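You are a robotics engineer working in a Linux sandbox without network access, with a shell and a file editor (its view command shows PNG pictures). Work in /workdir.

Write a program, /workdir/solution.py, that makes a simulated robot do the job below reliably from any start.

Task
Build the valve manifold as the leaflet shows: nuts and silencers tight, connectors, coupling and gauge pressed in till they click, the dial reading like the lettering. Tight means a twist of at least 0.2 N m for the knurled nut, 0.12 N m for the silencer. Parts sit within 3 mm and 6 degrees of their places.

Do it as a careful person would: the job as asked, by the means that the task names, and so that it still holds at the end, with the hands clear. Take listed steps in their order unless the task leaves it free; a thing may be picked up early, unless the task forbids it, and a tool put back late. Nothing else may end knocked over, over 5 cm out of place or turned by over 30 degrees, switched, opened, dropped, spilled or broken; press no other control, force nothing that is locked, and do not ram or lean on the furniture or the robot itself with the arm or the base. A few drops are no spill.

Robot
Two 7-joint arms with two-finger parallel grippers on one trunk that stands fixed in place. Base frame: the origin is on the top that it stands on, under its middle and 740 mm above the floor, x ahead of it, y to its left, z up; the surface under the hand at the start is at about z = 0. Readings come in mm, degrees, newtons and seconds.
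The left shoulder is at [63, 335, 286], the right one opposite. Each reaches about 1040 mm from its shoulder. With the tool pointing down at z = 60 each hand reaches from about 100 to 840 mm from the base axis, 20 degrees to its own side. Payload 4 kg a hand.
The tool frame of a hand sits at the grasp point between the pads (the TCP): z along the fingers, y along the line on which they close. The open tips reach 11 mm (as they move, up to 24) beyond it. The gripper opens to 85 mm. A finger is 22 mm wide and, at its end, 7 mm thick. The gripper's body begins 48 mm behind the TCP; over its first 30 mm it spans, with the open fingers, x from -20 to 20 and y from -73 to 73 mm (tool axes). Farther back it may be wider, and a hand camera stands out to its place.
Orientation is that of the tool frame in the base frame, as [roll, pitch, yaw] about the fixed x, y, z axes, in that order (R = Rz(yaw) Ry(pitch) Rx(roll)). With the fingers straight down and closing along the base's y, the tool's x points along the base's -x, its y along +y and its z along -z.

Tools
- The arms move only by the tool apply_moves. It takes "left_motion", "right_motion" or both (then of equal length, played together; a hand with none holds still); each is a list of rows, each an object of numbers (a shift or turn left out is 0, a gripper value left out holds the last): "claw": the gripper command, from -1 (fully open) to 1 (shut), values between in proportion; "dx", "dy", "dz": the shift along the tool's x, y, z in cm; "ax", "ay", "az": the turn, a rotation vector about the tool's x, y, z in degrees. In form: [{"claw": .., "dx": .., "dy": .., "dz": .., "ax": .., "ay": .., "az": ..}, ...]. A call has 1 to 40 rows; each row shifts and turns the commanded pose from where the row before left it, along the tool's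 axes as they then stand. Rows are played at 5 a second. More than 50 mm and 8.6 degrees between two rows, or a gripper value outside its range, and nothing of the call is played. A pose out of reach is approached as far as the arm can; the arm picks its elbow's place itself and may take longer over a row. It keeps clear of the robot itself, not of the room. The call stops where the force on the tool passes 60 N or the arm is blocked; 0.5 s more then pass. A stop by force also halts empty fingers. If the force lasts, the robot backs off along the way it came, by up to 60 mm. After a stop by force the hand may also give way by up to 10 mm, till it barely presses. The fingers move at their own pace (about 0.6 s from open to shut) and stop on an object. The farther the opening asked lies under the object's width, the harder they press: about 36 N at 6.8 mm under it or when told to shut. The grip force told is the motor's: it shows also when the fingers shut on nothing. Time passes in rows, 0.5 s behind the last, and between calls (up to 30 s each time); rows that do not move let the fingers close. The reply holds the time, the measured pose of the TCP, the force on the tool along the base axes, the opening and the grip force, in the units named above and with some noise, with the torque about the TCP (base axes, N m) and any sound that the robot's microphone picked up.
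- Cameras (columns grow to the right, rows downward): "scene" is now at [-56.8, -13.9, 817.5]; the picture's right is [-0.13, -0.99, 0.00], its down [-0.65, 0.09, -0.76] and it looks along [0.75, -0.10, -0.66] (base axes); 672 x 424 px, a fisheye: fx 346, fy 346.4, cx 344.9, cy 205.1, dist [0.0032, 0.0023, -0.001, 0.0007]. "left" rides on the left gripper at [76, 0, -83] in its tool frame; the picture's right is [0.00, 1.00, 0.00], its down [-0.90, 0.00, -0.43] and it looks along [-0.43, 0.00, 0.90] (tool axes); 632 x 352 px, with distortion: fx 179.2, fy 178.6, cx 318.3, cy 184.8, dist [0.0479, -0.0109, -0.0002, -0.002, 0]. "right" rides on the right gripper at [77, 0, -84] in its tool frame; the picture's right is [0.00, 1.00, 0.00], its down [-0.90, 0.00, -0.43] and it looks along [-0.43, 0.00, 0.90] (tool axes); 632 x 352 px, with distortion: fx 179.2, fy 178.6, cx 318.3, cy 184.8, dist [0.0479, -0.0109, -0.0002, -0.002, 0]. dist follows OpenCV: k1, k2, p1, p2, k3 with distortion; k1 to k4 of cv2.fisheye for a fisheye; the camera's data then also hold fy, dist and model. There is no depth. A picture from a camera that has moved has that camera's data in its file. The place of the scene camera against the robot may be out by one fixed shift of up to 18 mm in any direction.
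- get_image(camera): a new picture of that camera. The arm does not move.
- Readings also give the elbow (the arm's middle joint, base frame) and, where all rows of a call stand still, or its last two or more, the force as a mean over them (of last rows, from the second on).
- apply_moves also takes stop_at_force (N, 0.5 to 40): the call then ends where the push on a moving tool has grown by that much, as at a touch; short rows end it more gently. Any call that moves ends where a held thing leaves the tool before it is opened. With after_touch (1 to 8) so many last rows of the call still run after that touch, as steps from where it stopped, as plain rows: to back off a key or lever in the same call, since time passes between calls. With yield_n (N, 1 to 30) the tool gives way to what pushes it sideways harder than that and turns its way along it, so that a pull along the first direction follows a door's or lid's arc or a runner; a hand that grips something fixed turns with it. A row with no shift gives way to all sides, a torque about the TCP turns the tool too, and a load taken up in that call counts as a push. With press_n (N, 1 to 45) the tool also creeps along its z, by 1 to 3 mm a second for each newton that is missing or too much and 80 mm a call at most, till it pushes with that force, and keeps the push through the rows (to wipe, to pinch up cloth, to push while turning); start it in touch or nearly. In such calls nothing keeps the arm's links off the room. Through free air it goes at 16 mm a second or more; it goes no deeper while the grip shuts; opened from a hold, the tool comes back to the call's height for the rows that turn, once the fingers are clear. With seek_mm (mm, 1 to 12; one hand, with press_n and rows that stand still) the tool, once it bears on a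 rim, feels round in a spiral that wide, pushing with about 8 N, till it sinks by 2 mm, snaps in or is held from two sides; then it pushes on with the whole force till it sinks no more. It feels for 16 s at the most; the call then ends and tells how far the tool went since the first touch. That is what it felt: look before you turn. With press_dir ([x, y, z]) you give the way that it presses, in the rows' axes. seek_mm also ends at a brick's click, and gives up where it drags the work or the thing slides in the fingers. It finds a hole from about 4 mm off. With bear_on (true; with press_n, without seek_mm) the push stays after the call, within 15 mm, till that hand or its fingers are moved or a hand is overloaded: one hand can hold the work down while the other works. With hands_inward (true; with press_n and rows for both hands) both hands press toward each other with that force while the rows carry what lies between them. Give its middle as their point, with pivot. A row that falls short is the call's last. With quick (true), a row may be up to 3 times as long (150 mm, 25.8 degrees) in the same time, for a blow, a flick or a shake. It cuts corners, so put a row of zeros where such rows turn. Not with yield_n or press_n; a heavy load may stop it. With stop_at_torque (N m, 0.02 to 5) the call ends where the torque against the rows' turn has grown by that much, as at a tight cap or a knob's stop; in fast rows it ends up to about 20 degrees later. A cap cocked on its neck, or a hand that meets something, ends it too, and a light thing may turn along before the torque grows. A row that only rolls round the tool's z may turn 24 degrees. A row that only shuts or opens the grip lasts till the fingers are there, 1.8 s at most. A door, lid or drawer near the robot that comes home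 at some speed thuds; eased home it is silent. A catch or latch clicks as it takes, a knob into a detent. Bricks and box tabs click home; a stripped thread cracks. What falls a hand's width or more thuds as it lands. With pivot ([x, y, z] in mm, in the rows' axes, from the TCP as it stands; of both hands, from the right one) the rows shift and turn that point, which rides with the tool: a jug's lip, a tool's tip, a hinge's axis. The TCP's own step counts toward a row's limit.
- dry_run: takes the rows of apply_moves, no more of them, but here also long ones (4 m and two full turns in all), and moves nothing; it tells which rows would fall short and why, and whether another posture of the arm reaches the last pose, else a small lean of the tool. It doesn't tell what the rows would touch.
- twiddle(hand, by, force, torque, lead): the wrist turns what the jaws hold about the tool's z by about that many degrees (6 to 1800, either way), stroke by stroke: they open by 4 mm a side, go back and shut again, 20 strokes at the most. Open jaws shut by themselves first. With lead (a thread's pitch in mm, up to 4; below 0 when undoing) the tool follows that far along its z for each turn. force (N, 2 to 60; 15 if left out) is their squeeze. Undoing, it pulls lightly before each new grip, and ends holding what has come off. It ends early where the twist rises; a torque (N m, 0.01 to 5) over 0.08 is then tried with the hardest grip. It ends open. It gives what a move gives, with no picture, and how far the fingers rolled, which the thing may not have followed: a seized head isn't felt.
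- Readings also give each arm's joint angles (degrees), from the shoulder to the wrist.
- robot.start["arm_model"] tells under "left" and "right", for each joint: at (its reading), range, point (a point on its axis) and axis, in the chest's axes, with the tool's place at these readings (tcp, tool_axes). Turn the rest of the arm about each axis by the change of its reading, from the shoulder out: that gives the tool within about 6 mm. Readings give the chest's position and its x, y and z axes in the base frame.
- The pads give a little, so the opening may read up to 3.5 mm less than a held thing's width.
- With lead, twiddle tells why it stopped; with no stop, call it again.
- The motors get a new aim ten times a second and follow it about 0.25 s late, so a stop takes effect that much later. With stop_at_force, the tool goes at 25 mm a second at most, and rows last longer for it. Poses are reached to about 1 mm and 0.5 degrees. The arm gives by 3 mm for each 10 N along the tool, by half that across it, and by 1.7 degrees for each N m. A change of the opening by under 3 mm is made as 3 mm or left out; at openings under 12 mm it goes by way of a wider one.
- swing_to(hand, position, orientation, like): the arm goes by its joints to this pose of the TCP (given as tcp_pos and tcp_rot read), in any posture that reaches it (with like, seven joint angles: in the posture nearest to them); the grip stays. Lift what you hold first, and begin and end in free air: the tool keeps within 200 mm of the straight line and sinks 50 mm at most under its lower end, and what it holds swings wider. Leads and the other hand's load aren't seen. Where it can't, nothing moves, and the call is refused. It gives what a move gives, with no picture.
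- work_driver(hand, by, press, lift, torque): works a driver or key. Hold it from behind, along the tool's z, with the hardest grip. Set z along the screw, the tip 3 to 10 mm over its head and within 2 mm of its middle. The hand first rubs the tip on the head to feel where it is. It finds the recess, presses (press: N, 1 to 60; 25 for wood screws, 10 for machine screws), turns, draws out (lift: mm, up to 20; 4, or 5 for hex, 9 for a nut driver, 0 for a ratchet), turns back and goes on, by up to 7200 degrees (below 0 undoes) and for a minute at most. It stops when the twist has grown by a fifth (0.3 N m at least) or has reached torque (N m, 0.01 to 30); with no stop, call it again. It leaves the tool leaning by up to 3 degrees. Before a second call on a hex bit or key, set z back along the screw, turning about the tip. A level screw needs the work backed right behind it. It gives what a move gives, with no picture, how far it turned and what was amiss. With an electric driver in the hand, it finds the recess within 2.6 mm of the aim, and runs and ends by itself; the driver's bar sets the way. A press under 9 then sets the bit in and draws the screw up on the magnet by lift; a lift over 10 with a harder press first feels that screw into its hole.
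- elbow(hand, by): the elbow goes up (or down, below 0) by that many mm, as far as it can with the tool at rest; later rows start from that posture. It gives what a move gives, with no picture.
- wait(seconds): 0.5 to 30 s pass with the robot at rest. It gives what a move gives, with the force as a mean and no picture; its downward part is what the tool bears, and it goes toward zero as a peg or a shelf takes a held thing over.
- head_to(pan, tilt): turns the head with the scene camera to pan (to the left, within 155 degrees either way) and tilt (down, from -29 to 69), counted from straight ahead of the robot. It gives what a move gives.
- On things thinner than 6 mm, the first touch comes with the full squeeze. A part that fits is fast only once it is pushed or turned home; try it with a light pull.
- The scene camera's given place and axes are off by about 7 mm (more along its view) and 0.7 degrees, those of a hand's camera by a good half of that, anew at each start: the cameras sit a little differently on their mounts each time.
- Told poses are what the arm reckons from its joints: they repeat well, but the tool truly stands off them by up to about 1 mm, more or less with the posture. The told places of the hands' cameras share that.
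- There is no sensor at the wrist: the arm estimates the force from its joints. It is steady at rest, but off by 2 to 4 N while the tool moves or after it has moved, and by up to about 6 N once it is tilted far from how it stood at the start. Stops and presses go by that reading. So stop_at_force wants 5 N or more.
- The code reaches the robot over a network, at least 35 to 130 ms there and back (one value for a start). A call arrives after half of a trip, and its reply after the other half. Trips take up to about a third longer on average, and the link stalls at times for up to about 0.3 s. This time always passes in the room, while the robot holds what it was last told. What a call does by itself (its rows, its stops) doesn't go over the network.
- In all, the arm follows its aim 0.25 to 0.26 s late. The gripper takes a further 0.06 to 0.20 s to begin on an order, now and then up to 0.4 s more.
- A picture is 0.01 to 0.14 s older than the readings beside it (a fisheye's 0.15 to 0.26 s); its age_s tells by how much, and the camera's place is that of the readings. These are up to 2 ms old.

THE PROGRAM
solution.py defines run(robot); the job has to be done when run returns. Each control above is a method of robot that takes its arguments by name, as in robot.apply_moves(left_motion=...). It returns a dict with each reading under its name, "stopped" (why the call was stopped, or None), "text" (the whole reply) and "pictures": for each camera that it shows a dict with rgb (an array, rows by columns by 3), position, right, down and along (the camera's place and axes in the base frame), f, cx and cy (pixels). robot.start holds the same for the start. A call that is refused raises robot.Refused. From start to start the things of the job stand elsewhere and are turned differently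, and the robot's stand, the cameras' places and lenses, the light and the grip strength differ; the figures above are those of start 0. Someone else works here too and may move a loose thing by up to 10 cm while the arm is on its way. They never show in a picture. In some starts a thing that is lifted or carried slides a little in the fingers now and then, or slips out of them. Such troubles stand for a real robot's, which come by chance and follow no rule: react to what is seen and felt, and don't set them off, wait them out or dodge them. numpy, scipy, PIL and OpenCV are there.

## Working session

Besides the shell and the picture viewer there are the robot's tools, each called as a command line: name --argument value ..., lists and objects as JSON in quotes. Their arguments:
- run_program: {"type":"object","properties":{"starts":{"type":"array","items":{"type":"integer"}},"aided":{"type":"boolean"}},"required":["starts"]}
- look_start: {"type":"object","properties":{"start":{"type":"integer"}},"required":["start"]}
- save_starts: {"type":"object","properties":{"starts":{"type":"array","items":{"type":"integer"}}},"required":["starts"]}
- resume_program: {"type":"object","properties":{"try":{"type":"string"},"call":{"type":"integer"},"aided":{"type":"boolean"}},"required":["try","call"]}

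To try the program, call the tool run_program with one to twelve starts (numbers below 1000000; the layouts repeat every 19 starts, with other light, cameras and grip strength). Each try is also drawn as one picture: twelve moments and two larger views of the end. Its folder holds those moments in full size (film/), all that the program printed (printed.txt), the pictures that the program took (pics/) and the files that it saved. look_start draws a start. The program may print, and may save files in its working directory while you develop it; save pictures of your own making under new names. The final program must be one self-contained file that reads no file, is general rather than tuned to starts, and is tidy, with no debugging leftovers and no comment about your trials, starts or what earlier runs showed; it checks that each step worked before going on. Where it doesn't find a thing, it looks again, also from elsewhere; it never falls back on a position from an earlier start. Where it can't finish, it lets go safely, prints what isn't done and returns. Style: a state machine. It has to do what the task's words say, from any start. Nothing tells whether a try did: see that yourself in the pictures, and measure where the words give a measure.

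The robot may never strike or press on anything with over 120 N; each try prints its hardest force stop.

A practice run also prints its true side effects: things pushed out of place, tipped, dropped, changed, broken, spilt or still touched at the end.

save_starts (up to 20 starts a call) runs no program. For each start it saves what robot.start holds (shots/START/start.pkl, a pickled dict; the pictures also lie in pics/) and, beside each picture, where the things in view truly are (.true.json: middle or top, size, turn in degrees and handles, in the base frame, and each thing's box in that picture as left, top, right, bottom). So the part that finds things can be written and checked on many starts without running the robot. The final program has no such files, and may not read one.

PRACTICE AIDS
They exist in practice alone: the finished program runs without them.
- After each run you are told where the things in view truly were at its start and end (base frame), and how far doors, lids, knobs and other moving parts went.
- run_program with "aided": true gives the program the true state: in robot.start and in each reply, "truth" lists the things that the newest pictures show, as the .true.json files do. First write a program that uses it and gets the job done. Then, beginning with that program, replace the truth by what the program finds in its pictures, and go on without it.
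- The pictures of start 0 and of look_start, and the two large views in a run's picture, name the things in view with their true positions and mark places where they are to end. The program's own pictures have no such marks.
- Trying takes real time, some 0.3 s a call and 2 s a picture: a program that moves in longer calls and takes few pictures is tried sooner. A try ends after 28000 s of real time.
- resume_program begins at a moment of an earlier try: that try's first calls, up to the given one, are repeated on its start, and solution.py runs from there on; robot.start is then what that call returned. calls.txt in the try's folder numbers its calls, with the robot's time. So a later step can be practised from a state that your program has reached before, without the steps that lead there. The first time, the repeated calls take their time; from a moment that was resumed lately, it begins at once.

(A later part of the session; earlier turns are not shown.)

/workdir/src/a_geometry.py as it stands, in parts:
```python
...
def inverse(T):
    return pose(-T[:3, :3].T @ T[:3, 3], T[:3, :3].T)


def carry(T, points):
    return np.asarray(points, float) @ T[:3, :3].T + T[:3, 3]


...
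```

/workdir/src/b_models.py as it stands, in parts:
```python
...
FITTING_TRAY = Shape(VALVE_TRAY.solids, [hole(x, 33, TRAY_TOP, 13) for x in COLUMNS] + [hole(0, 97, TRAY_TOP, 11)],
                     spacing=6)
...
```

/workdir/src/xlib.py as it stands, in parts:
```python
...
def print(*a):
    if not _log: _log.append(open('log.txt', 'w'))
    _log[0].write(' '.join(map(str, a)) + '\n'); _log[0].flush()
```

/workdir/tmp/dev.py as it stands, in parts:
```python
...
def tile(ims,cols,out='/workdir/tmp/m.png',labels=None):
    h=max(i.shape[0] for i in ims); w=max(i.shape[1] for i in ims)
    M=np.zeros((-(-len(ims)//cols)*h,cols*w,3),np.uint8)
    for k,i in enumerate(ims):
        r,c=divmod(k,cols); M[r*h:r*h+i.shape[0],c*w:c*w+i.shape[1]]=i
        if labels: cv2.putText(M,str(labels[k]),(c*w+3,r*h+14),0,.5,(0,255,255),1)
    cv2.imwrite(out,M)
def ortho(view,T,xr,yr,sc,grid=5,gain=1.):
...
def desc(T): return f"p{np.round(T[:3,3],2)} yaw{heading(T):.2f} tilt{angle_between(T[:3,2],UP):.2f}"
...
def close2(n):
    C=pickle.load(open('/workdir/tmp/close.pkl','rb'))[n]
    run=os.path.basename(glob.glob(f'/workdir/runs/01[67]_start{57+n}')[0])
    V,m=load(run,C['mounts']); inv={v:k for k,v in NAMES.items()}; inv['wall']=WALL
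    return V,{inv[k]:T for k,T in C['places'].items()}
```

```bash
cd /workdir; cat src/h_bench.py src/e11.py src/xlib.py tmp/dev.py
```

```text
# ---------------------------------------------------------------------------
# What is known of the bench
# ---------------------------------------------------------------------------

NAMES = {PLATE: 'manifold plate', VALVE_TRAY: 'tray of valve parts', FITTING_TRAY: 'tray of fittings',
         LEAFLET: 'leaflet'}
APRONS = {fixture: Shape([block(x, y, (-1, 0), 'wood')], spacing=50) for fixture, x, y in (
    (PLATE, (-155, 155), (-80, 80)), (LEAFLET, (-250, 250), (-40, 0)),
    (VALVE_TRAY, (-102, 102), (-142, 142)), (FITTING_TRAY, (-102, 102), (-142, 142)))}


def on_level(mm, degrees):
    """The expected error of a pose that can only shift and turn on its level."""
    return mm, mm, .05, .02, .02, degrees


class Part:
    """A part with its pose on a base: the plate, a tray, or the table (None)."""

    def __init__(self, kind, base=None, local=None):
        self.kind, self.base, self.local = kind, base, local


class Bench:
    def __init__(self):
        self.places = {}
        self.parts = []

    def pose(self, part):
        return part.local if part.base is None else self.places[part.base] @ part.local

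    def bodies(self, *but):
        """Every known thing as (shape, pose), but for some parts, or some fixtures with what is on them."""
        parts = [p for p in self.parts if p not in but and p.base not in but and p.base in (None, *self.places)]
        return ([(shape, T) for shape, T in self.places.items() if shape not in but]
                + [(part.kind.shape, self.pose(part)) for part in parts])

    def outfit(self, fixture):
        """A fixture and the parts on it, as bodies in its own frame."""
        return [(fixture, HERE)] + [(part.kind.shape, part.local) for part in self.parts if part.base is fixture]

    def seek_fixture(self, fixture, views, poses, half, step):
        """Finds a fixture within a half width of the poses; tells how well its edges match."""
        others, outfit = self.bodies(fixture), self.outfit(fixture)
        setting = joined(outfit + [(APRONS[fixture], HERE)], max(fixture.spacing, 7))
        backdrops = [Backdrop(view, others, table='any', telling=('red', 'blue')) for view in views]
        shape, fits = joined(outfit, max(fixture.spacing / 2, 3.5)), []
        for _, T in scan(backdrops, setting, poses, half, step)[:2]:
            fits += refine([Fit(shape, T, on_level(20, 6))], views, others, (10, 8, 6, 4, 3, 2, 2))
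        fit = max(fits, key=lambda fit: fit.match)
        if fixture is not LEAFLET and any(gap(T, poses[0])[1] > 170 for T in poses):
            turned_round, = refine([Fit(shape, fit.pose @ turn(2, 180), on_level(5, 2))], views, others, (3, 2, 2))
            fit = max(fit, turned_round, key=lambda fit: fit.match)
        self.places[fixture] = fit.pose
        return fit.match

    def calibrate(self, views):
        """Corrects a hand camera's mount and the plate's place from pictures of the plate; tells their match."""
        shape, others = joined(self.outfit(PLATE), 3.5), self.bodies(PLATE)
        for half in (24, 8):
            sightings = []
            for view in views:
                self.seek_fixture(PLATE, [view], [self.places[PLATE]], half, 4)
                sightings.append(self.places[PLATE])
            fit = Fit(shape, sightings[0], on_level(10, 3))
            fit_mount(views, fit, sightings, others)
            self.places[PLATE] = fit.pose
        return fit.match

    def seek_wall(self, views):
        """Finds the wall where the table ends behind the leaflet."""
        backdrops = [Backdrop(view, self.bodies(WALL), table='any') for view in views]
        x, y = np.meshgrid(np.arange(-500, 1100, 10.), np.arange(150, 450, 4.))
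        lines = []
        for angle in range(-12, 13):
            T = self.places[LEAFLET] @ turn(2, angle)
            points, steps = carry(T, np.stack([x, y, 0 * x], -1)), 0
            for backdrop in backdrops:
                seen = backdrop.evidence('wood', points) != 0
                wood = sample(shades(backdrop.view), backdrop.view.project(points)) @ vec(1, 0, .25)
                steps += np.where(seen[:-4] & seen[4:], np.clip(wood[:-4] - wood[4:], -.3, .3), 0).sum(1)
            lines.append((steps.max(), angle, T @ shift(y=y[steps.argmax() + 2, 0])))
        self.places[WALL] = max(lines)[2]

class K:
    def __init__(s, shape): s.shape = shape
class Setback(Exception): pass
class Job:
    def __init__(self, robot):
        self.rig, self.bench = Rig(robot), Bench()
        self.arm, self.margin, self.refused = None, 50., []
        for x in COLUMNS:
            self.bench.parts += [Part(K(sh), VALVE_TRAY, shift(x, y, z)) for sh, y, z in ((SEAL,-98.7,29),(BODY,-18.5,22),(COIL,89.4,22))]
            self.bench.parts.append(Part(K(NUT), FITTING_TRAY, shift(x, -104.7, 22)))
    def space(self, arm, *but):
        other = ARMS[1 - ARMS.index(arm)]
        return Space(arm, self.bench.bodies(*but), self.rig.limbs(other), self.rig.joints(arm), self.refused)
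    def load(self, arm): return finger_balls(round(self.rig.width(arm)))
    def go(self, arm, T, joints):
        stations = self.space(arm).route(joints, self.load(arm), self.margin)
        if stations is None: raise Setback('no way')
        for q in stations:
            goal = T if q is stations[-1] else forward(arm, q)[2]
            t = self.rig.readings['time']; q0 = self.rig.joints(arm)
            self.rig.swing(arm, goal, q)
            print('  swing', arm, goal[:3, 3].round(), 'travel', round(travel(q, q0)), 'dt', round(self.rig.readings['time'] - t, 1), 'off', np.round(gap(goal, self.rig.tool(arm)), 1), 'dq', round(travel(q, self.rig.joints(arm)), 1), self.rig.readings['stopped'] or '')
    def park(self, arm):
        space, options = self.space(arm), []
        work = np.array([self.bench.places[f][:3, 3] for f in (PLATE, VALVE_TRAY, FITTING_TRAY)])
        for azimuth in range(-80, 81, 10):
            joints = space.outward(azimuth, 250, 380)
            if joints is not None and space.arm_clearance([joints], self.load(arm)) > 45:
                options.append((-np.linalg.norm(work - forward(arm, joints)[1], axis=1).min(), azimuth, joints))
        for _, _, joints in sorted(options):
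            if space.route(joints, self.load(arm), self.margin):
                return self.go(arm, forward(arm, joints)[2], joints)
    def use(self, arm):
        if arm != self.arm:
            self.park(ARMS[1 - ARMS.index(arm)]); self.arm = arm
    def look_at(self, target, distance, tag, unlike=(), obliquity=10):
        point = self.space(self.arm).viewpoint(target, distance, self.load(self.arm), self.margin, unlike, obliquity)
        if point is None: print('no viewpoint', tag); return None
        try: self.go(self.arm, *point)
        except (Setback, self.rig.robot.Refused) as e: print('FAILED', tag, e); return None
        a = self.rig.tool(self.arm); TAG[0] = tag
        self.rig.play(self.arm, [STILL]); return self.rig.look(self.arm)
    def main(self):
        rig, bench = self.rig, self.bench
        for arm, T in (('left', moved(down(20), (130, 540, 360))), ('right', moved(down(180), (270, -260, 360)))):
            rig.move(arm, moved(rig.aims[arm], (0, 0, 370 - rig.aims[arm][2, 3]))); rig.swing(arm, T, joints_for(arm, T))
        scene = []; TAG[0] = 'scene'
        for pan, t in ((-40, 62), (5, 65), (45, 58)):
            rig.call('head_to', pan=pan, tilt=t); rig.call('wait', seconds=.5); scene.append(rig.look('scene'))
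        for f in (VALVE_TRAY, FITTING_TRAY, LEAFLET, PLATE):
            m = bench.seek_fixture(f, scene, [flat_pose(400, 100, a) for a in range(-180, 180, 6)], (450, 750), 10)
            print(NAMES[f], desc(bench.places[f]), round(m, 2))
        bench.seek_wall(scene); print('t', rig.readings['time'])
        arm = min(ARMS, key=lambda a: np.linalg.norm(SHOULDERS[a] - bench.places[FITTING_TRAY][:3, 3]))
        self.use(arm); views = []
        for k, (x, ob) in enumerate(((0, 10), (-70, 30), (70, 10), (0, 30))):
            v = self.look_at(carry(bench.places[PLATE], (x, 0, 28)), 300 if k == 0 else 240, 'plate', [u.tools[arm] for u in views], ob)
            if v is None: continue
            views.append(v)
            if len(views) == 1:
                T = bench.places[PLATE]
                m = bench.seek_fixture(PLATE, views, [T @ turn(2, a + b) for a in (0, 180) for b in range(-9, 10, 3)], 80, 5); print('plate', desc(bench.places[PLATE]), round(m, 2))
        fit = Fit(PLATE, bench.places[PLATE], on_level(10, 3))
        refine([fit], views, bench.bodies(PLATE), (8, 6, 4, 3, 2, 1.5, 1.5), {arm: (4, 4, 4, .5, .5, .5)}); bench.places[PLATE] = fit.pose
        print('calib', desc(fit.pose), round(fit.match, 2), offset(HERE, rig.mounts[arm]), 't', rig.readings['time'])
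        views = []
        for x, y in ((-70, -110), (-70, 110), (70, 110), (70, -110)):
            v = self.look_at(carry(bench.places[FITTING_TRAY], (x, y, 0)), 300, 'B')
            if v is None: continue
            views.append(v)
            if len(views) == 1:
                T = bench.places[FITTING_TRAY]
                m = bench.seek_fixture(FITTING_TRAY, views, [T @ turn(2, b) for b in range(-9, 10, 3)], 80, 5); print('B', desc(bench.places[FITTING_TRAY]), round(m, 2))
        self.look_at(carry(bench.places[FITTING_TRAY], (0, 30, 0)), 220, 'Bc')
        if np.linalg.norm(SHOULDERS[arm] - bench.places[VALVE_TRAY][:3, 3]) < 800:
            self.look_at(carry(bench.places[VALVE_TRAY], (0, -20, 0)), 260, 'A')
        print('t', rig.readings['time'])
        EXTRA.update(mounts=rig.mounts, places={NAMES.get(f, 'wall'): T for f, T in bench.places.items()})
def run(robot):
    try: Job(robot).main()
    finally: save()

import pickle, time
np.set_printoptions(precision=2, suppress=True, linewidth=170)
SHOTS, TAG, EXTRA = [], [''], {}
_look = Rig.look
def _kept_look(rig, camera):
    v = _look(rig, camera)
    d = {k: x for k, x in rig.readings.items() if k not in ('pictures', 'arm_model', 'text')}
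    pic = dict(rig.readings['pictures'][camera]); pic['png'] = cv2.imencode('.png', pic.pop('rgb'))[1]
    d.update(cam=camera, tag=TAG[0], pic=pic); SHOTS.append(d); v.number = len(SHOTS) - 1
    return v
Rig.look = _kept_look
def save():
    pickle.dump(SHOTS, open('shots.pkl', 'wb')); pickle.dump(EXTRA, open('extra.pkl', 'wb'))
def st(rig, h):
    l = rig.readings
    ex = ' | '.join(x for x in l['text'].split('\n') if not x.startswith(('left_', 'right_', 'chest', 'head pan', 'time', 'stopped in', 'stopped:')) and 'joints allow' not in x)
    return f"t{l['time']:.1f} p{l[h+'_tcp_pos']} F{l[h+'_wrist_force']} w{l[h+'_gripper_width']} g{l[h+'_grasp_force']} st:{str(l['stopped'])[:75]} {ex[:260]}"
def desc(T): return f"p{np.round(T[:3,3],1)} yaw{heading(T):.1f} tilt{angle_between(T[:3,2],UP):.1f}"
_log = []
def print(*a):
    if not _log: _log.append(open('log.txt', 'w'))
    _log[0].write(' '.join(map(str, a)) + '\n'); _log[0].flush()
import sys,pickle,time,glob,os
import numpy as np
np.set_printoptions(precision=2,suppress=True,linewidth=170)
for f in sorted(glob.glob('/workdir/src/[a-h]_*.py')): exec(compile(open(f).read(),f,'exec'))
def rpy(a): return Rotation.from_euler('xyz',a,degrees=True).as_matrix()
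def mkview(s,mounts):
    if 'png' in s['pic'] and 'rgb' not in s['pic']: s['pic']['rgb']=cv2.imdecode(s['pic']['png'],1)
    return View(s['cam'],s['pic'],mounts,{a:pose(s[a+'_tcp_pos'],rpy(s[a+'_tcp_rot'])) for a in ARMS},{a:s[a+'_gripper_width'] for a in ARMS},
      np.concatenate([link_balls(a,np.array(s[a+'_joint angles'])) for a in ARMS]+[hand_balls(pose(s[a+'_tcp_pos'],rpy(s[a+'_tcp_rot']))) for a in ARMS if a!=s['cam']]))
def load(run,mounts=None):
    if not os.path.isdir(f'/workdir/runs/{run}'): run=os.path.basename(glob.glob(f'/workdir/runs/{run}_*')[0])
    S=pickle.load(open(f'/workdir/runs/{run}/shots.pkl','rb'))
    if mounts is None and os.path.exists(f'/workdir/runs/{run}/extra.pkl'): mounts=pickle.load(open(f'/workdir/runs/{run}/extra.pkl','rb')).get('mounts')
    mounts=mounts or {c:np.eye(4) for c in ('left','right','scene')}
    V=[mkview(s,mounts) for s in S]
    for v,s in zip(V,S): v.tag=s['tag']; v.raw=s
    return V,mounts
def overlay(view,bodies,sc=3,box=None,others=(),gain=1.,pad=25,dots=True):
    im=view.rgb[:,:,::-1]
    if gain!=1: im=(255*(im/255.)**(1/gain)).astype(np.uint8)
    pts=[]
    for i,(sh,T) in enumerate(bodies):
        idx,o=visible_edges(view,sh,T,[b for j,b in enumerate(bodies) if j!=i]+list(others)+view.hands())
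        pts.append(view.project(carry(T,sh.points[idx])))
    pts=np.concatenate(pts) if pts else np.zeros((0,2))
    if box=='auto':
        if len(pts)==0: box=(0,0,40,40)
        else:
            a=np.maximum(pts.min(0)-pad,0).astype(int); b=np.minimum(pts.max(0)+pad,[view.columns,view.rows]).astype(int); box=(a[0],a[1],b[0],b[1])
    x0,y0,x1,y1=box or (0,0,view.columns,view.rows)
    if sc>20: sc=sc/max(x1-x0,y1-y0)
    im=cv2.resize(np.ascontiguousarray(im[y0:y1,x0:x1]),None,fx=sc,fy=sc,interpolation=cv2.INTER_CUBIC)
    if dots:
      for p in pts:
        c=((p-[x0,y0]+.5)*sc-.5); cv2.circle(im,(int(round(c[0])),int(round(c[1]))),1 if sc>2.5 else 0,(0,255,0),-1)
    return im
def tile(ims,cols,out='/workdir/tmp/m.png',labels=None):
    h=max(i.shape[0] for i in ims); w=max(i.shape[1] for i in ims)
    M=np.zeros((-(-len(ims)//cols)*h,cols*w,3),np.uint8)
    for k,i in enumerate(ims):
        r,c=divmod(k,cols); M[r*h:r*h+i.shape[0],c*w:c*w+i.shape[1]]=i
        if labels: cv2.putText(M,str(labels[k]),(c*w+3,r*h+14),0,.5,(0,255,255),1)
    cv2.imwrite(out,M)
def ortho(view,T,xr,yr,sc,grid=5,gain=1.):
    xs=np.arange(xr[0],xr[1],1/sc); ys=np.arange(yr[1],yr[0],-1/sc)
    X,Y=np.meshgrid(xs,ys); uv=view.project(carry(T,np.stack([X,Y,0*X],-1))).astype(np.float32)
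    im=cv2.remap(np.ascontiguousarray(view.rgb[:,:,::-1]),uv[...,0],uv[...,1],cv2.INTER_CUBIC)
    if gain!=1: im=(255*(im/255.)**(1/gain)).astype(np.uint8)
    if grid:
        for x in np.arange(np.ceil(xr[0]/grid)*grid,xr[1],grid):
            for y in np.arange(np.ceil(yr[0]/grid)*grid,yr[1],grid):
                c=(int(round((x-xr[0])*sc)),int(round((yr[1]-y)*sc)))
                cv2.drawMarker(im,c,(0,0,255) if x==0 or y==0 else (0,255,0),cv2.MARKER_CROSS,5 if x%(2*grid)==0 and y%(2*grid)==0 else 2,1)
    return im
def desc(T): return f"p{np.round(T[:3,3],2)} yaw{heading(T):.2f} tilt{angle_between(T[:3,2],UP):.2f}"
def fitdims(build,dims,poses,views,others=(),free=None,sigma=(3,3,3,2,2,2),its=4,reach=(3,2,1.5,1.5),holder=None,prior=2.):
    """joint fit of named dims and poses; build(dims)->Shape with a huge spacing-independent sample layout"""
    dims=dict(dims); free=free or list(dims)
    fits=[Fit(None,T,sigma,holder) for T in poses]; d0=dict(dims)
    for it in range(its):
        sh=build(dims)
        for f in fits: f.shape=sh
        alt=[]
        for k in free:
            d=dict(dims); d[k]+=1e-4; s2=build(d)
            if len(s2.points)!=len(sh.points): d[k]-=2e-4; s2=build(d); alt.append((sh.points-s2.points)/1e-4 if len(s2.points)==len(sh.points) else 0*sh.points)
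            else: alt.append((s2.points-sh.points)/1e-4)
        n=len(free)+6*len(fits); H=np.zeros((n,n)); g=np.zeros(n); rs=[]
        for i,f in enumerate(fits):
            for v in views:
                idx,o=visible_edges(v,sh,f.in_room(v),[(sh,q.in_room(v)) for q in fits if q is not f]+list(others)+v.hands())
                if len(idx)<4: continue
                r,l,s,Js,Jc=edge_equations(v,f,idx,reach[min(it,len(reach)-1)])
                w=l*s/(1+(r/.6)**2)**2*np.where(o|sh.is_mark[idx],1,.4); rs.append(r[s>0])
                J=np.zeros((len(idx),n)); J[:,:len(free)]=np.stack([(a[idx]*Js[:,:3]).sum(1) for a in alt],1); J[:,len(free)+6*i:len(free)+6*i+6]=Js
                H+=J.T@(J*w[:,None]); g+=J.T@(w*r)
        st=np.r_[np.full(len(free),1/prior**2),np.tile(1/np.array(sigma,float)**2,len(fits))]
        pull=np.r_[[d0[k]-dims[k] for k in free],np.concatenate([offset(f.pose,f.prior) for f in fits])]
        C=np.linalg.inv(H+np.diag(st)); dl=C@(g+st*pull)
        for j,k in enumerate(free): dims[k]+=dl[j]
        for i,f in enumerate(fits): f.pose=nudged(f.pose,dl[len(free)+6*i:len(free)+6*i+6])
    print(' '.join(f'{k}={dims[k]:.2f}({np.sqrt(C[j,j]):.2f})' for j,k in enumerate(free)),'| med r',np.median(np.abs(np.concatenate(rs))).round(2))
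    for f in fits: print('   ',desc(f.pose))
    return build(dims),[f.pose for f in fits],dims
def bundle(groups,views,cams=None,its=8,reach=(4,3,2,1.5),others=(),focal=False,quiet=False):
    """groups: list of dict(build,dims,poses,sigma,[holder],[views],[fixed],[prior]); joint fit with camera mounts (and focal scale)"""
    cams=cams or {}; names=list(cams); n=0
    for G in groups:
        G['free']=[k for k in G['dims'] if k not in G.get('fixed',())]; G['d0']=dict(G['dims']); G['at']=n; n+=len(G['free'])
        G['fits']=[Fit(None,T,G['sigma'],G.get('holder')) for T in G['poses']]; G['pat']=n; n+=6*len(G['fits'])
    cat=n; n+=7*len(names); fs={c:1. for c in names}
    for it in range(its):
        H=np.zeros((n,n)); g=np.zeros(n); st=np.zeros(n); pull=np.zeros(n); rs=[]
        for G in groups:
            G['shape']=G['build'](G['dims'])
            for f in G['fits']: f.shape=G['shape']
        for G in groups:
            sh=G['shape']; alt=[]
            for k in G['free']:
                d=dict(G['dims']); d[k]+=1e-4; s2=G['build'](d)
                if len(s2.points)!=len(sh.points): d[k]-=2e-4; s2=G['build'](d); alt.append((sh.points-s2.points)/1e-4 if len(s2.points)==len(sh.points) else 0*sh.points)
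                else: alt.append((s2.points-sh.points)/1e-4)
            m=len(alt); st[G['at']:G['at']+m]=1/G.get('prior',2.)**2; pull[G['at']:G['at']+m]=[G['d0'][k]-G['dims'][k] for k in G['free']]
            for i,f in enumerate(G['fits']):
                p=G['pat']+6*i; st[p:p+6]=1/f.sigma**2; pull[p:p+6]=offset(f.pose,f.prior)
                for v in G.get('views',views):
                    oth=[(q.shape,q.in_room(v)) for G2 in groups if v in G2.get('views',views) for q in G2['fits'] if q is not f]
                    idx,o=visible_edges(v,sh,f.in_room(v),oth+list(others)+v.hands())
                    if len(idx)<4: continue
                    r,l,s,Js,Jc=edge_equations(v,f,idx,reach[min(it,len(reach)-1)])
                    w=l*s/(1+(r/max(.6,.3*reach[min(it,len(reach)-1)]))**2)**2*np.where(o|sh.is_mark[idx],1,.4); rs.append(r[s>0])
                    J=np.zeros((len(idx),n))
                    if m: J[:,G['at']:G['at']+m]=np.stack([(a[idx]*Js[:,:3]).sum(1) for a in alt],1)
                    J[:,p:p+6]=Js
                    if v.camera in names:
                        c=cat+7*names.index(v.camera); J[:,c:c+6]=Jc
                        Q=carry(inverse(v.pose)@f.in_room(v),sh.points[idx]); J[:,c+6]=-(Jc[:,0]*Q[:,0]+Jc[:,1]*Q[:,1])*.01
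                    H+=J.T@(J*w[:,None]); g+=J.T@(w*r)
        for j,c in enumerate(names):
            p=cat+7*j; st[p:p+6]=1/np.array(cams[c],float)**2; pull[p:p+6]=offset(views[0].mounts[c],np.eye(4)); st[p+6]=1 if focal else 1e12; pull[p+6]=(1-fs[c])*100
        C=np.linalg.inv(H+np.diag(st)); dl=C@(g+st*pull)
        for G in groups:
            for j,k in enumerate(G['free']): G['dims'][k]+=dl[G['at']+j]
            for i,f in enumerate(G['fits']): f.pose=nudged(f.pose,dl[G['pat']+6*i:G['pat']+6*i+6])
        for j,c in enumerate(names):
            p=cat+7*j; views[0].mounts[c]=nudged(views[0].mounts[c],dl[p:p+6]); fs[c]*=1+dl[p+6]*.01
            for v in set(views)|{v for G in groups for v in G.get('views',[])}:
                if v.camera==c: v.focal=v.focal*(1+dl[p+6]*.01)
    sd=np.sqrt(np.diag(C))
    for G in groups:
        G['shape']=G['build'](G['dims']); G['poses']=[f.pose for f in G['fits']]
        if quiet: continue
        print(G.get('name',''),' '.join(f"{k}={G['dims'][k]:.2f}({sd[G['at']+j]:.2f})" for j,k in enumerate(G['free'])))
        for f in G['fits']: print('    ',desc(f.pose))
    for j,c in enumerate(names): print(c,offset(np.eye(4),views[0].mounts[c]),sd[cat+7*j:cat+7*j+7],'f',round(fs[c],4))
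    print('med r',np.median(np.abs(np.concatenate(rs))).round(3))
    return groups
def layout(n):
    s=19+n
    return load(os.path.basename(glob.glob(f'/workdir/runs/00[89]_start{s}')[0]))[0]
def truth(n):
    import json
    return json.load(open(f'/workdir/shots/{n}/pics/000_scene.true.json'))['things']
def close(n,calibrated=False):
    run=os.path.basename(glob.glob(f'/workdir/runs/01[67]_start{57+n}')[0])
    V,m=load(run,None if calibrated else {c:np.eye(4) for c in ('left','right','scene')})
    return V,m,pickle.load(open(f'/workdir/runs/{run}/extra.pkl','rb'))['places']
def close2(n):
    C=pickle.load(open('/workdir/tmp/close.pkl','rb'))[n]
    run=os.path.basename(glob.glob(f'/workdir/runs/01[67]_start{57+n}')[0])
    V,m=load(run,C['mounts']); inv={v:k for k,v in NAMES.items()}; inv['wall']=WALL
    return V,{inv[k]:T for k,T in C['places'].items()}
```

```bash
cd /workdir; cat > tmp/u1.py <<'EOF'
exec(open('/workdir/tmp/dev.py').read())
import json
V,P=close2(1)
print([v.tag for v in V])
print(json.dumps(V[7].raw['truth'])[:3000])
EOF
python tmp/u1.py; cat tmp/t2.py; cat tmp/t1.py
```

```text
['scene', 'scene', 'scene', 'plate', 'plate', 'plate', 'plate', 'B', 'B', 'B', 'B', 'Bc', 'A']
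[{"name": "valve manifold", "centre": [204.0, -4.0, 49.0], "size": [260.0, 110.0, 97.0], "yaw": -91.0, "tilt": 0, "foot_top_z": [0.0, 97.0]}, {"name": "seal plate", "centre": [189.0, 361.0, 31.0], "size": [32.0, 42.0, 4.0], "yaw": -102.0, "tilt": 0, "foot_top_z": [29.0, 33.0]}, {"name": "valve body", "centre": [263.0, 346.0, 37.0], "size": [32.0, 52.0, 29.0], "yaw": -102.0, "tilt": 0, "foot_top_z": [22.0, 51.0]}, {"name": "solenoid coil", "centre": [359.0, 325.0, 38.0], "size": [30.0, 70.0, 32.0], "yaw": -102.0, "tilt": 0, "foot_top_z": [22.0, 54.0]}, {"name": "seal plate", "centre": [177.0, 301.0, 31.0], "size": [32.0, 42.0, 4.0], "yaw": -102.0, "tilt": 0, "foot_top_z": [29.0, 33.0]}, {"name": "valve body", "centre": [250.0, 286.0, 37.0], "size": [32.0, 52.0, 29.0], "yaw": -102.0, "tilt": 0, "foot_top_z": [22.0, 51.0]}, {"name": "solenoid coil", "centre": [346.0, 266.0, 38.0], "size": [30.0, 70.0, 32.0], "yaw": -102.0, "tilt": 0, "foot_top_z": [22.0, 54.0]}, {"name": "seal plate", "centre": [164.0, 242.0, 31.0], "size": [32.0, 42.0, 4.0], "yaw": -102.0, "tilt": 0, "foot_top_z": [29.0, 33.0]}, {"name": "valve body", "centre": [238.0, 226.0, 37.0], "size": [32.0, 52.0, 29.0], "yaw": -102.0, "tilt": 0, "foot_top_z": [22.0, 51.0]}, {"name": "solenoid coil", "centre": [333.0, 206.0, 38.0], "size": [30.0, 70.0, 32.0], "yaw": -102.0, "tilt": 0, "foot_top_z": [22.0, 54.0]}, {"name": "knurled nut", "centre": [172.0, -289.0, 29.0], "size": [25.0, 25.0, 13.0], "yaw": 180.0, "tilt": 0, "foot_top_z": [22.0, 35.0]}, {"name": "coil connector", "centre": [238.0, -289.0, 31.0], "size": [24.0, 38.0, 36.0], "yaw": -90.0, "tilt": 0, "foot_top_z": [13.0, 49.0]}, {"name": "knurled nut", "centre": [172.0, -350.0, 29.0], "size": [25.0, 25.0, 13.0], "yaw": 180.0, "tilt": 0, "foot_top_z": [22.0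, 35.0]}, {"name": "coil connector", "centre": [238.0, -350.0, 31.0], "size": [24.0, 38.0, 36.0], "yaw": -90.0, "tilt": 0, "foot_top_z": [13.0, 49.0]}, {"name": "knurled nut", "centre": [172.0, -411.0, 29.0], "size": [25.0, 25.0, 13.0], "yaw": 180.0, "tilt": 0, "foot_top_z": [22.0, 35.0]}, {"name": "coil connector", "centre": [238.0, -411.0, 31.0], "size": [24.0, 38.0, 36.0], "yaw": -90.0, "tilt": 0, "foot_top_z": [13.0, 49.0]}]
exec(open('/workdir/tmp/t1.py').read().split("SV=")[0])
out={}
for n in range(19):
    V,m,P=close(n); b=mkbench(); t=time.time()
    S=[v for v in V if v.tag=='scene']; W=[v for v in V if v.tag=='plate']
    for f in (LEAFLET,VALVE_TRAY,PLATE,FITTING_TRAY): b.seek_fixture(f,S,[flat_pose(400,100,a) for a in range(-180,180,6)],(450,750),10)
    b.seek_wall(S); scene=dict(b.places); t=time.time()
    T=b.places[PLATE]; ms=b.seek_fixture(PLATE,W[:1],[T@turn(2,a+c) for a in (0,180) for c in range(-9,10,3)],80,5)
    mc=b.calibrate(W); f=Fit(PLATE,b.places[PLATE],on_level(1,1)); f.match=mc
    tp=[k for k in truth(n) if k['name']=='valve manifold'][0]
    WB=[v for v in V if v.tag in('B','Bc')]; T=b.places[FITTING_TRAY]
    mb=b.seek_fixture(FITTING_TRAY,WB[:1],[T@turn(2,a+c) for a in (0,180) for c in range(-9,10,3)],80,5)
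    g,=refine([Fit(joined(b.outfit(FITTING_TRAY),3),b.places[FITTING_TRAY],on_level(5,2))],WB,b.bodies(FITTING_TRAY)); b.places[FITTING_TRAY]=g.pose
    print(n,[round(gap(scene[k],b.places[k])[1]) for k in (PLATE,FITTING_TRAY)],np.round(ms,2),round(f.match,2),(f.pose[:2,3]-tp['centre'][:2]).round(1),round(heading(f.pose)-tp['yaw'],1),offset(HERE,m[W[0].camera]),'B',round(mb,2),round(g.match,2),g.pose[:2,3].round(1),round(heading(g.pose),1),round(time.time()-t,1),flush=True)
    out[n]=dict(mounts=m,places={NAMES.get(k,'wall'):T for k,T in b.places.items()},scene={NAMES.get(k,'wall'):T for k,T in scene.items()})
pickle.dump(out,open('/workdir/tmp/close.pkl','wb'))
exec(open('/workdir/tmp/dev.py').read())
class K:
    def __init__(s, shape): s.shape = shape
def mkbench():
    b=Bench()
    for x in COLUMNS:
        b.parts += [Part(K(sh), VALVE_TRAY, shift(x, y, z)) for sh, y, z in ((SEAL,-98.7,29),(BODY,-18.5,22),(COIL,89.4,22))]
        b.parts.append(Part(K(NUT), FITTING_TRAY, shift(x, -104.7, 22)))
    return b
SV=pickle.load(open('/workdir/tmp/survey.pkl','rb'))
for n in list(range(19))+[38,39,42,50]:
    b=mkbench(); V=layout(n)[6:9] if n<19 else load(f'014_start{n}')[0]; t=time.time(); line=f'{n}'
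    for k,f in enumerate((VALVE_TRAY, FITTING_TRAY, LEAFLET, PLATE)):
        m=b.seek_fixture(f,V,[flat_pose(400,100,a) for a in range(-180,180,6)],(450,750),10)
        line+=f' | {m:.2f} {np.round(gap(b.places[f],SV[n%19][k]))}'
    b.seek_wall(V); t1=time.time()-t; t=time.time()
    v=V[0]; arm='left'
    sp=Space(arm,b.bodies(),np.r_[link_balls('right',np.array(v.raw['right_joint angles'])),hand_balls(v.tools['right'],85)],np.array(v.raw['left_joint angles']))
    p=sp.viewpoint(carry(b.places[PLATE],(0,0,28)),300,finger_balls(85),50)
    r=p and sp.route(p[1],finger_balls(85),50)
    print(line,round(t1,1),p and p[0][:3,3].round(),r and len(r),round(time.time()-t,2),flush=True)
```

```bash
cd /workdir; cat > tmp/u1.py <<'EOF'
exec(open('/workdir/tmp/dev.py').read())
import json
for n in range(19):
    V,P=close2(n)
    seen={}
    for v in V:
        for k in v.raw['truth']:
            if k['name'] in ('coil connector','exhaust silencer','silencer') or any(w in k['name'] for w in ('gauge','coupl','silen','conn')):
                seen[(k['name'],tuple(np.round(np.array(k['centre'])/3)))]=k
    B=inverse(P[FITTING_TRAY])
    print('--',n,desc(P[FITTING_TRAY]))
    for k in seen.values():
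        c=carry(B,k['centre'])
        print('   ',k['name'][:22].ljust(22),c.round(0),'tilt',k['tilt'],'yaw',k['yaw'],k['size'],k['foot_top_z'],{a:b for a,b in k.items() if a not in ('name','centre','size','yaw','tilt','foot_top_z')}) if k['tilt']>3 or k['foot_top_z'][0]<5 else None
EOF
python tmp/u1.py
```

```text
-- 0 p[ 326.74 -399.13   -0.02] yaw-90.40 tilt0.00
    coil connector         [109.  48.  12.] tilt 90 yaw 4.0 [24.0, 38.0, 36.0] [0.0, 24.0] {}
    coil connector         [  -6. -152.   12.] tilt 90 yaw -92.0 [24.0, 38.0, 36.0] [0.0, 24.0] {}
-- 1 p[ 276.47 -349.88   -0.01] yaw-90.53 tilt0.00
    silencer               [-168.  -43.   11.] tilt 102 yaw 32.0 [23.0, 23.0, 44.0] [-7.0, 29.0] {}
    silencer               [105. -65.  11.] tilt 102 yaw -52.0 [23.0, 23.0, 44.0] [-7.0, 28.0] {}
-- 2 p[ 325.32 -300.61   -0.02] yaw-89.98 tilt0.00
    coil connector         [-116.   -4.   12.] tilt 90 yaw 16.0 [24.0, 38.0, 36.0] [0.0, 24.0] {}
-- 3 p[ 323.24 -500.28   -0.02] yaw-90.23 tilt0.01
    coil connector         [-100.  138.   12.] tilt 90 yaw 159.0 [24.0, 38.0, 36.0] [0.0, 24.0] {}
-- 4 p[233.21  42.21  -0.01] yaw-132.44 tilt0.00
    coil connector         [-112.   89.   12.] tilt 90 yaw 110.0 [24.0, 38.0, 36.0] [0.0, 24.0] {}
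-- 5 p[ 274.47 -250.49   -0.02] yaw-90.18 tilt0.00
    coil connector         [-49. 170.  12.] tilt 90 yaw 123.0 [24.0, 38.0, 36.0] [0.0, 24.0] {}
    coil connector         [ 80. 171.  12.] tilt 90 yaw -66.0 [24.0, 38.0, 36.0] [0.0, 24.0] {}
-- 6 p[229.84  50.48  -0.  ] yaw-134.35 tilt0.00
    coil connector         [-106.  113.   12.] tilt 90 yaw 164.0 [24.0, 38.0, 36.0] [0.0, 24.0] {}
    coil connector         [125. -20.  19.] tilt 90 yaw 108.0 [24.0, 38.0, 36.0] [0.0, 38.0] {}
-- 7 p[ 276.3  -250.28   -0.02] yaw-90.13 tilt0.00
    coil connector         [ 10. 171.  12.] tilt 90 yaw -87.0 [24.0, 38.0, 36.0] [0.0, 24.0] {}
    silencer               [-73. 145.  11.] tilt 102 yaw -83.0 [23.0, 23.0, 44.0] [-5.0, 27.0] {}
-- 8 p[229.87  52.6   -0.03] yaw-135.20 tilt0.00
    coil connector         [  21. -151.   12.] tilt 90 yaw 43.0 [24.0, 38.0, 36.0] [0.0, 24.0] {}
-- 9 p[ 325.59 -499.91   -0.02] yaw-90.21 tilt0.00
    silencer               [107. 118.  11.] tilt 102 yaw -101.0 [23.0, 23.0, 44.0] [-10.0, 31.0] {}
-- 10 p[230.04  51.97  -0.04] yaw-135.00 tilt0.00
    coil connector         [ 117. -102.   12.] tilt 90 yaw 157.0 [24.0, 38.0, 36.0] [0.0, 24.0] {}
    coil connector         [135. -50.  12.] tilt 90 yaw -11.0 [24.0, 38.0, 36.0] [0.0, 24.0] {}
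-- 11 p[230.96  52.94  -0.01] yaw-135.21 tilt0.00
    coil connector         [100. 125.  12.] tilt 90 yaw -12.0 [24.0, 38.0, 36.0] [0.0, 24.0] {}
-- 12 p[230.01  52.41  -0.02] yaw-134.85 tilt0.01
    coil connector         [-113.  -42.   12.] tilt 90 yaw -126.0 [24.0, 38.0, 36.0] [0.0, 24.0] {}
-- 13 p[229.27  53.31  -0.03] yaw-135.06 tilt0.00
    coil connector         [-112.   78.   12.] tilt 90 yaw 53.0 [24.0, 38.0, 36.0] [0.0, 24.0] {}
    coil connector         [111. 115.  12.] tilt 90 yaw -79.0 [24.0, 38.0, 36.0] [0.0, 24.0] {}
-- 14 p[ 312.04 -406.03   -0.01] yaw-92.84 tilt0.00
-- 15 p[229.4   53.39  -0.02] yaw-135.18 tilt0.01
    coil connector         [114. -10.  12.] tilt 90 yaw -147.0 [24.0, 38.0, 36.0] [0.0, 24.0] {}
    coil connector         [-118.   83.   12.] tilt 90 yaw -146.0 [24.0, 38.0, 36.0] [0.0, 24.0] {}
-- 16 p[ 335.94 -320.86   -0.03] yaw-86.29 tilt0.00
-- 17 p[ 277.16 -248.89   -0.03] yaw-90.10 tilt0.00
    coil connector         [-135.    4.   12.] tilt 90 yaw 178.0 [24.0, 38.0, 36.0] [0.0, 24.0] {}
    coil connector         [146.  63.  12.] tilt 90 yaw -26.0 [24.0, 38.0, 36.0] [0.0, 24.0] {}
-- 18 p[242.73  59.78  -0.04] yaw-131.67 tilt0.00
    coil connector         [-114.    9.   12.] tilt 90 yaw -130.0 [24.0, 38.0, 36.0] [0.0, 24.0] {}
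    coil connector         [-90. 140.  12.] tilt 90 yaw 120.0 [24.0, 38.0, 36.0] [0.0, 24.0] {}
```

```bash
cd /workdir; cat > tmp/u1.py <<'EOF'
exec(open('/workdir/tmp/dev.py').read())
import json,collections
for n in (0,1,7):
    V,P=close2(n)
    for v in V[7:12]: print(n,v.tag,dict(collections.Counter(k['name'] for k in v.raw['truth'])))
ims=[]
for n in (1,7):
    V,P=close2(n)
    W=[v for v in V if v.tag in('B','Bc')]
    ims+=[np.ascontiguousarray(v.rgb[:,:,::-1]) for v in W]+[ortho(W[-1],P[FITTING_TRAY],(-250,250),(-220,220),.8,0)]
tile(ims,3)
EOF
python tmp/u1.py
```

```text
0 B {'valve manifold': 1, 'seal plate': 3, 'valve body': 3, 'solenoid coil': 3, 'knurled nut': 3, 'coil connector': 3}
0 B {'valve manifold': 1, 'seal plate': 3, 'valve body': 3, 'solenoid coil': 3, 'knurled nut': 3, 'coil connector': 3}
0 B {'valve manifold': 1, 'seal plate': 3, 'valve body': 3, 'solenoid coil': 3, 'knurled nut': 3, 'coil connector': 3}
0 B {'valve manifold': 1, 'seal plate': 3, 'valve body': 3, 'solenoid coil': 3, 'knurled nut': 3, 'coil connector': 3}
0 Bc {'valve manifold': 1, 'seal plate': 3, 'valve body': 3, 'solenoid coil': 3, 'knurled nut': 3, 'coil connector': 3}
1 B {'valve manifold': 1, 'seal plate': 3, 'valve body': 3, 'solenoid coil': 3, 'knurled nut': 3, 'coil connector': 3}
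1 B {'valve manifold': 1, 'seal plate': 3, 'valve body': 3, 'solenoid coil': 3, 'knurled nut': 3, 'coil connector': 3}
1 B {'valve manifold': 1, 'seal plate': 3, 'valve body': 3, 'solenoid coil': 3, 'knurled nut': 3, 'coil connector': 3}
1 B {'valve manifold': 1, 'seal plate': 3, 'valve body': 3, 'solenoid coil': 3, 'knurled nut': 3, 'coil connector': 3}
1 Bc {'valve manifold': 1, 'seal plate': 3, 'valve body': 3, 'solenoid coil': 3, 'knurled nut': 3, 'coil connector': 3}
7 B {'valve manifold': 1, 'seal plate': 3, 'valve body': 3, 'solenoid coil': 3, 'knurled nut': 3, 'coil connector': 3}
7 B {'valve manifold': 1, 'valve body': 3, 'solenoid coil': 3, 'seal plate': 2, 'knurled nut': 3, 'coil connector': 3, 'silencer': 1}
7 B {'valve manifold': 1, 'valve body': 3, 'solenoid coil': 3, 'seal plate': 2, 'knurled nut': 3, 'coil connector': 3, 'silencer': 1}
7 B {'valve manifold': 1, 'valve body': 3, 'solenoid coil': 3, 'seal plate': 2, 'knurled nut': 3, 'coil connector': 3, 'silencer': 1}
7 Bc {'valve manifold': 1, 'valve body': 3, 'solenoid coil': 3, 'seal plate': 2, 'knurled nut': 3, 'coil connector': 3, 'silencer': 1}
```

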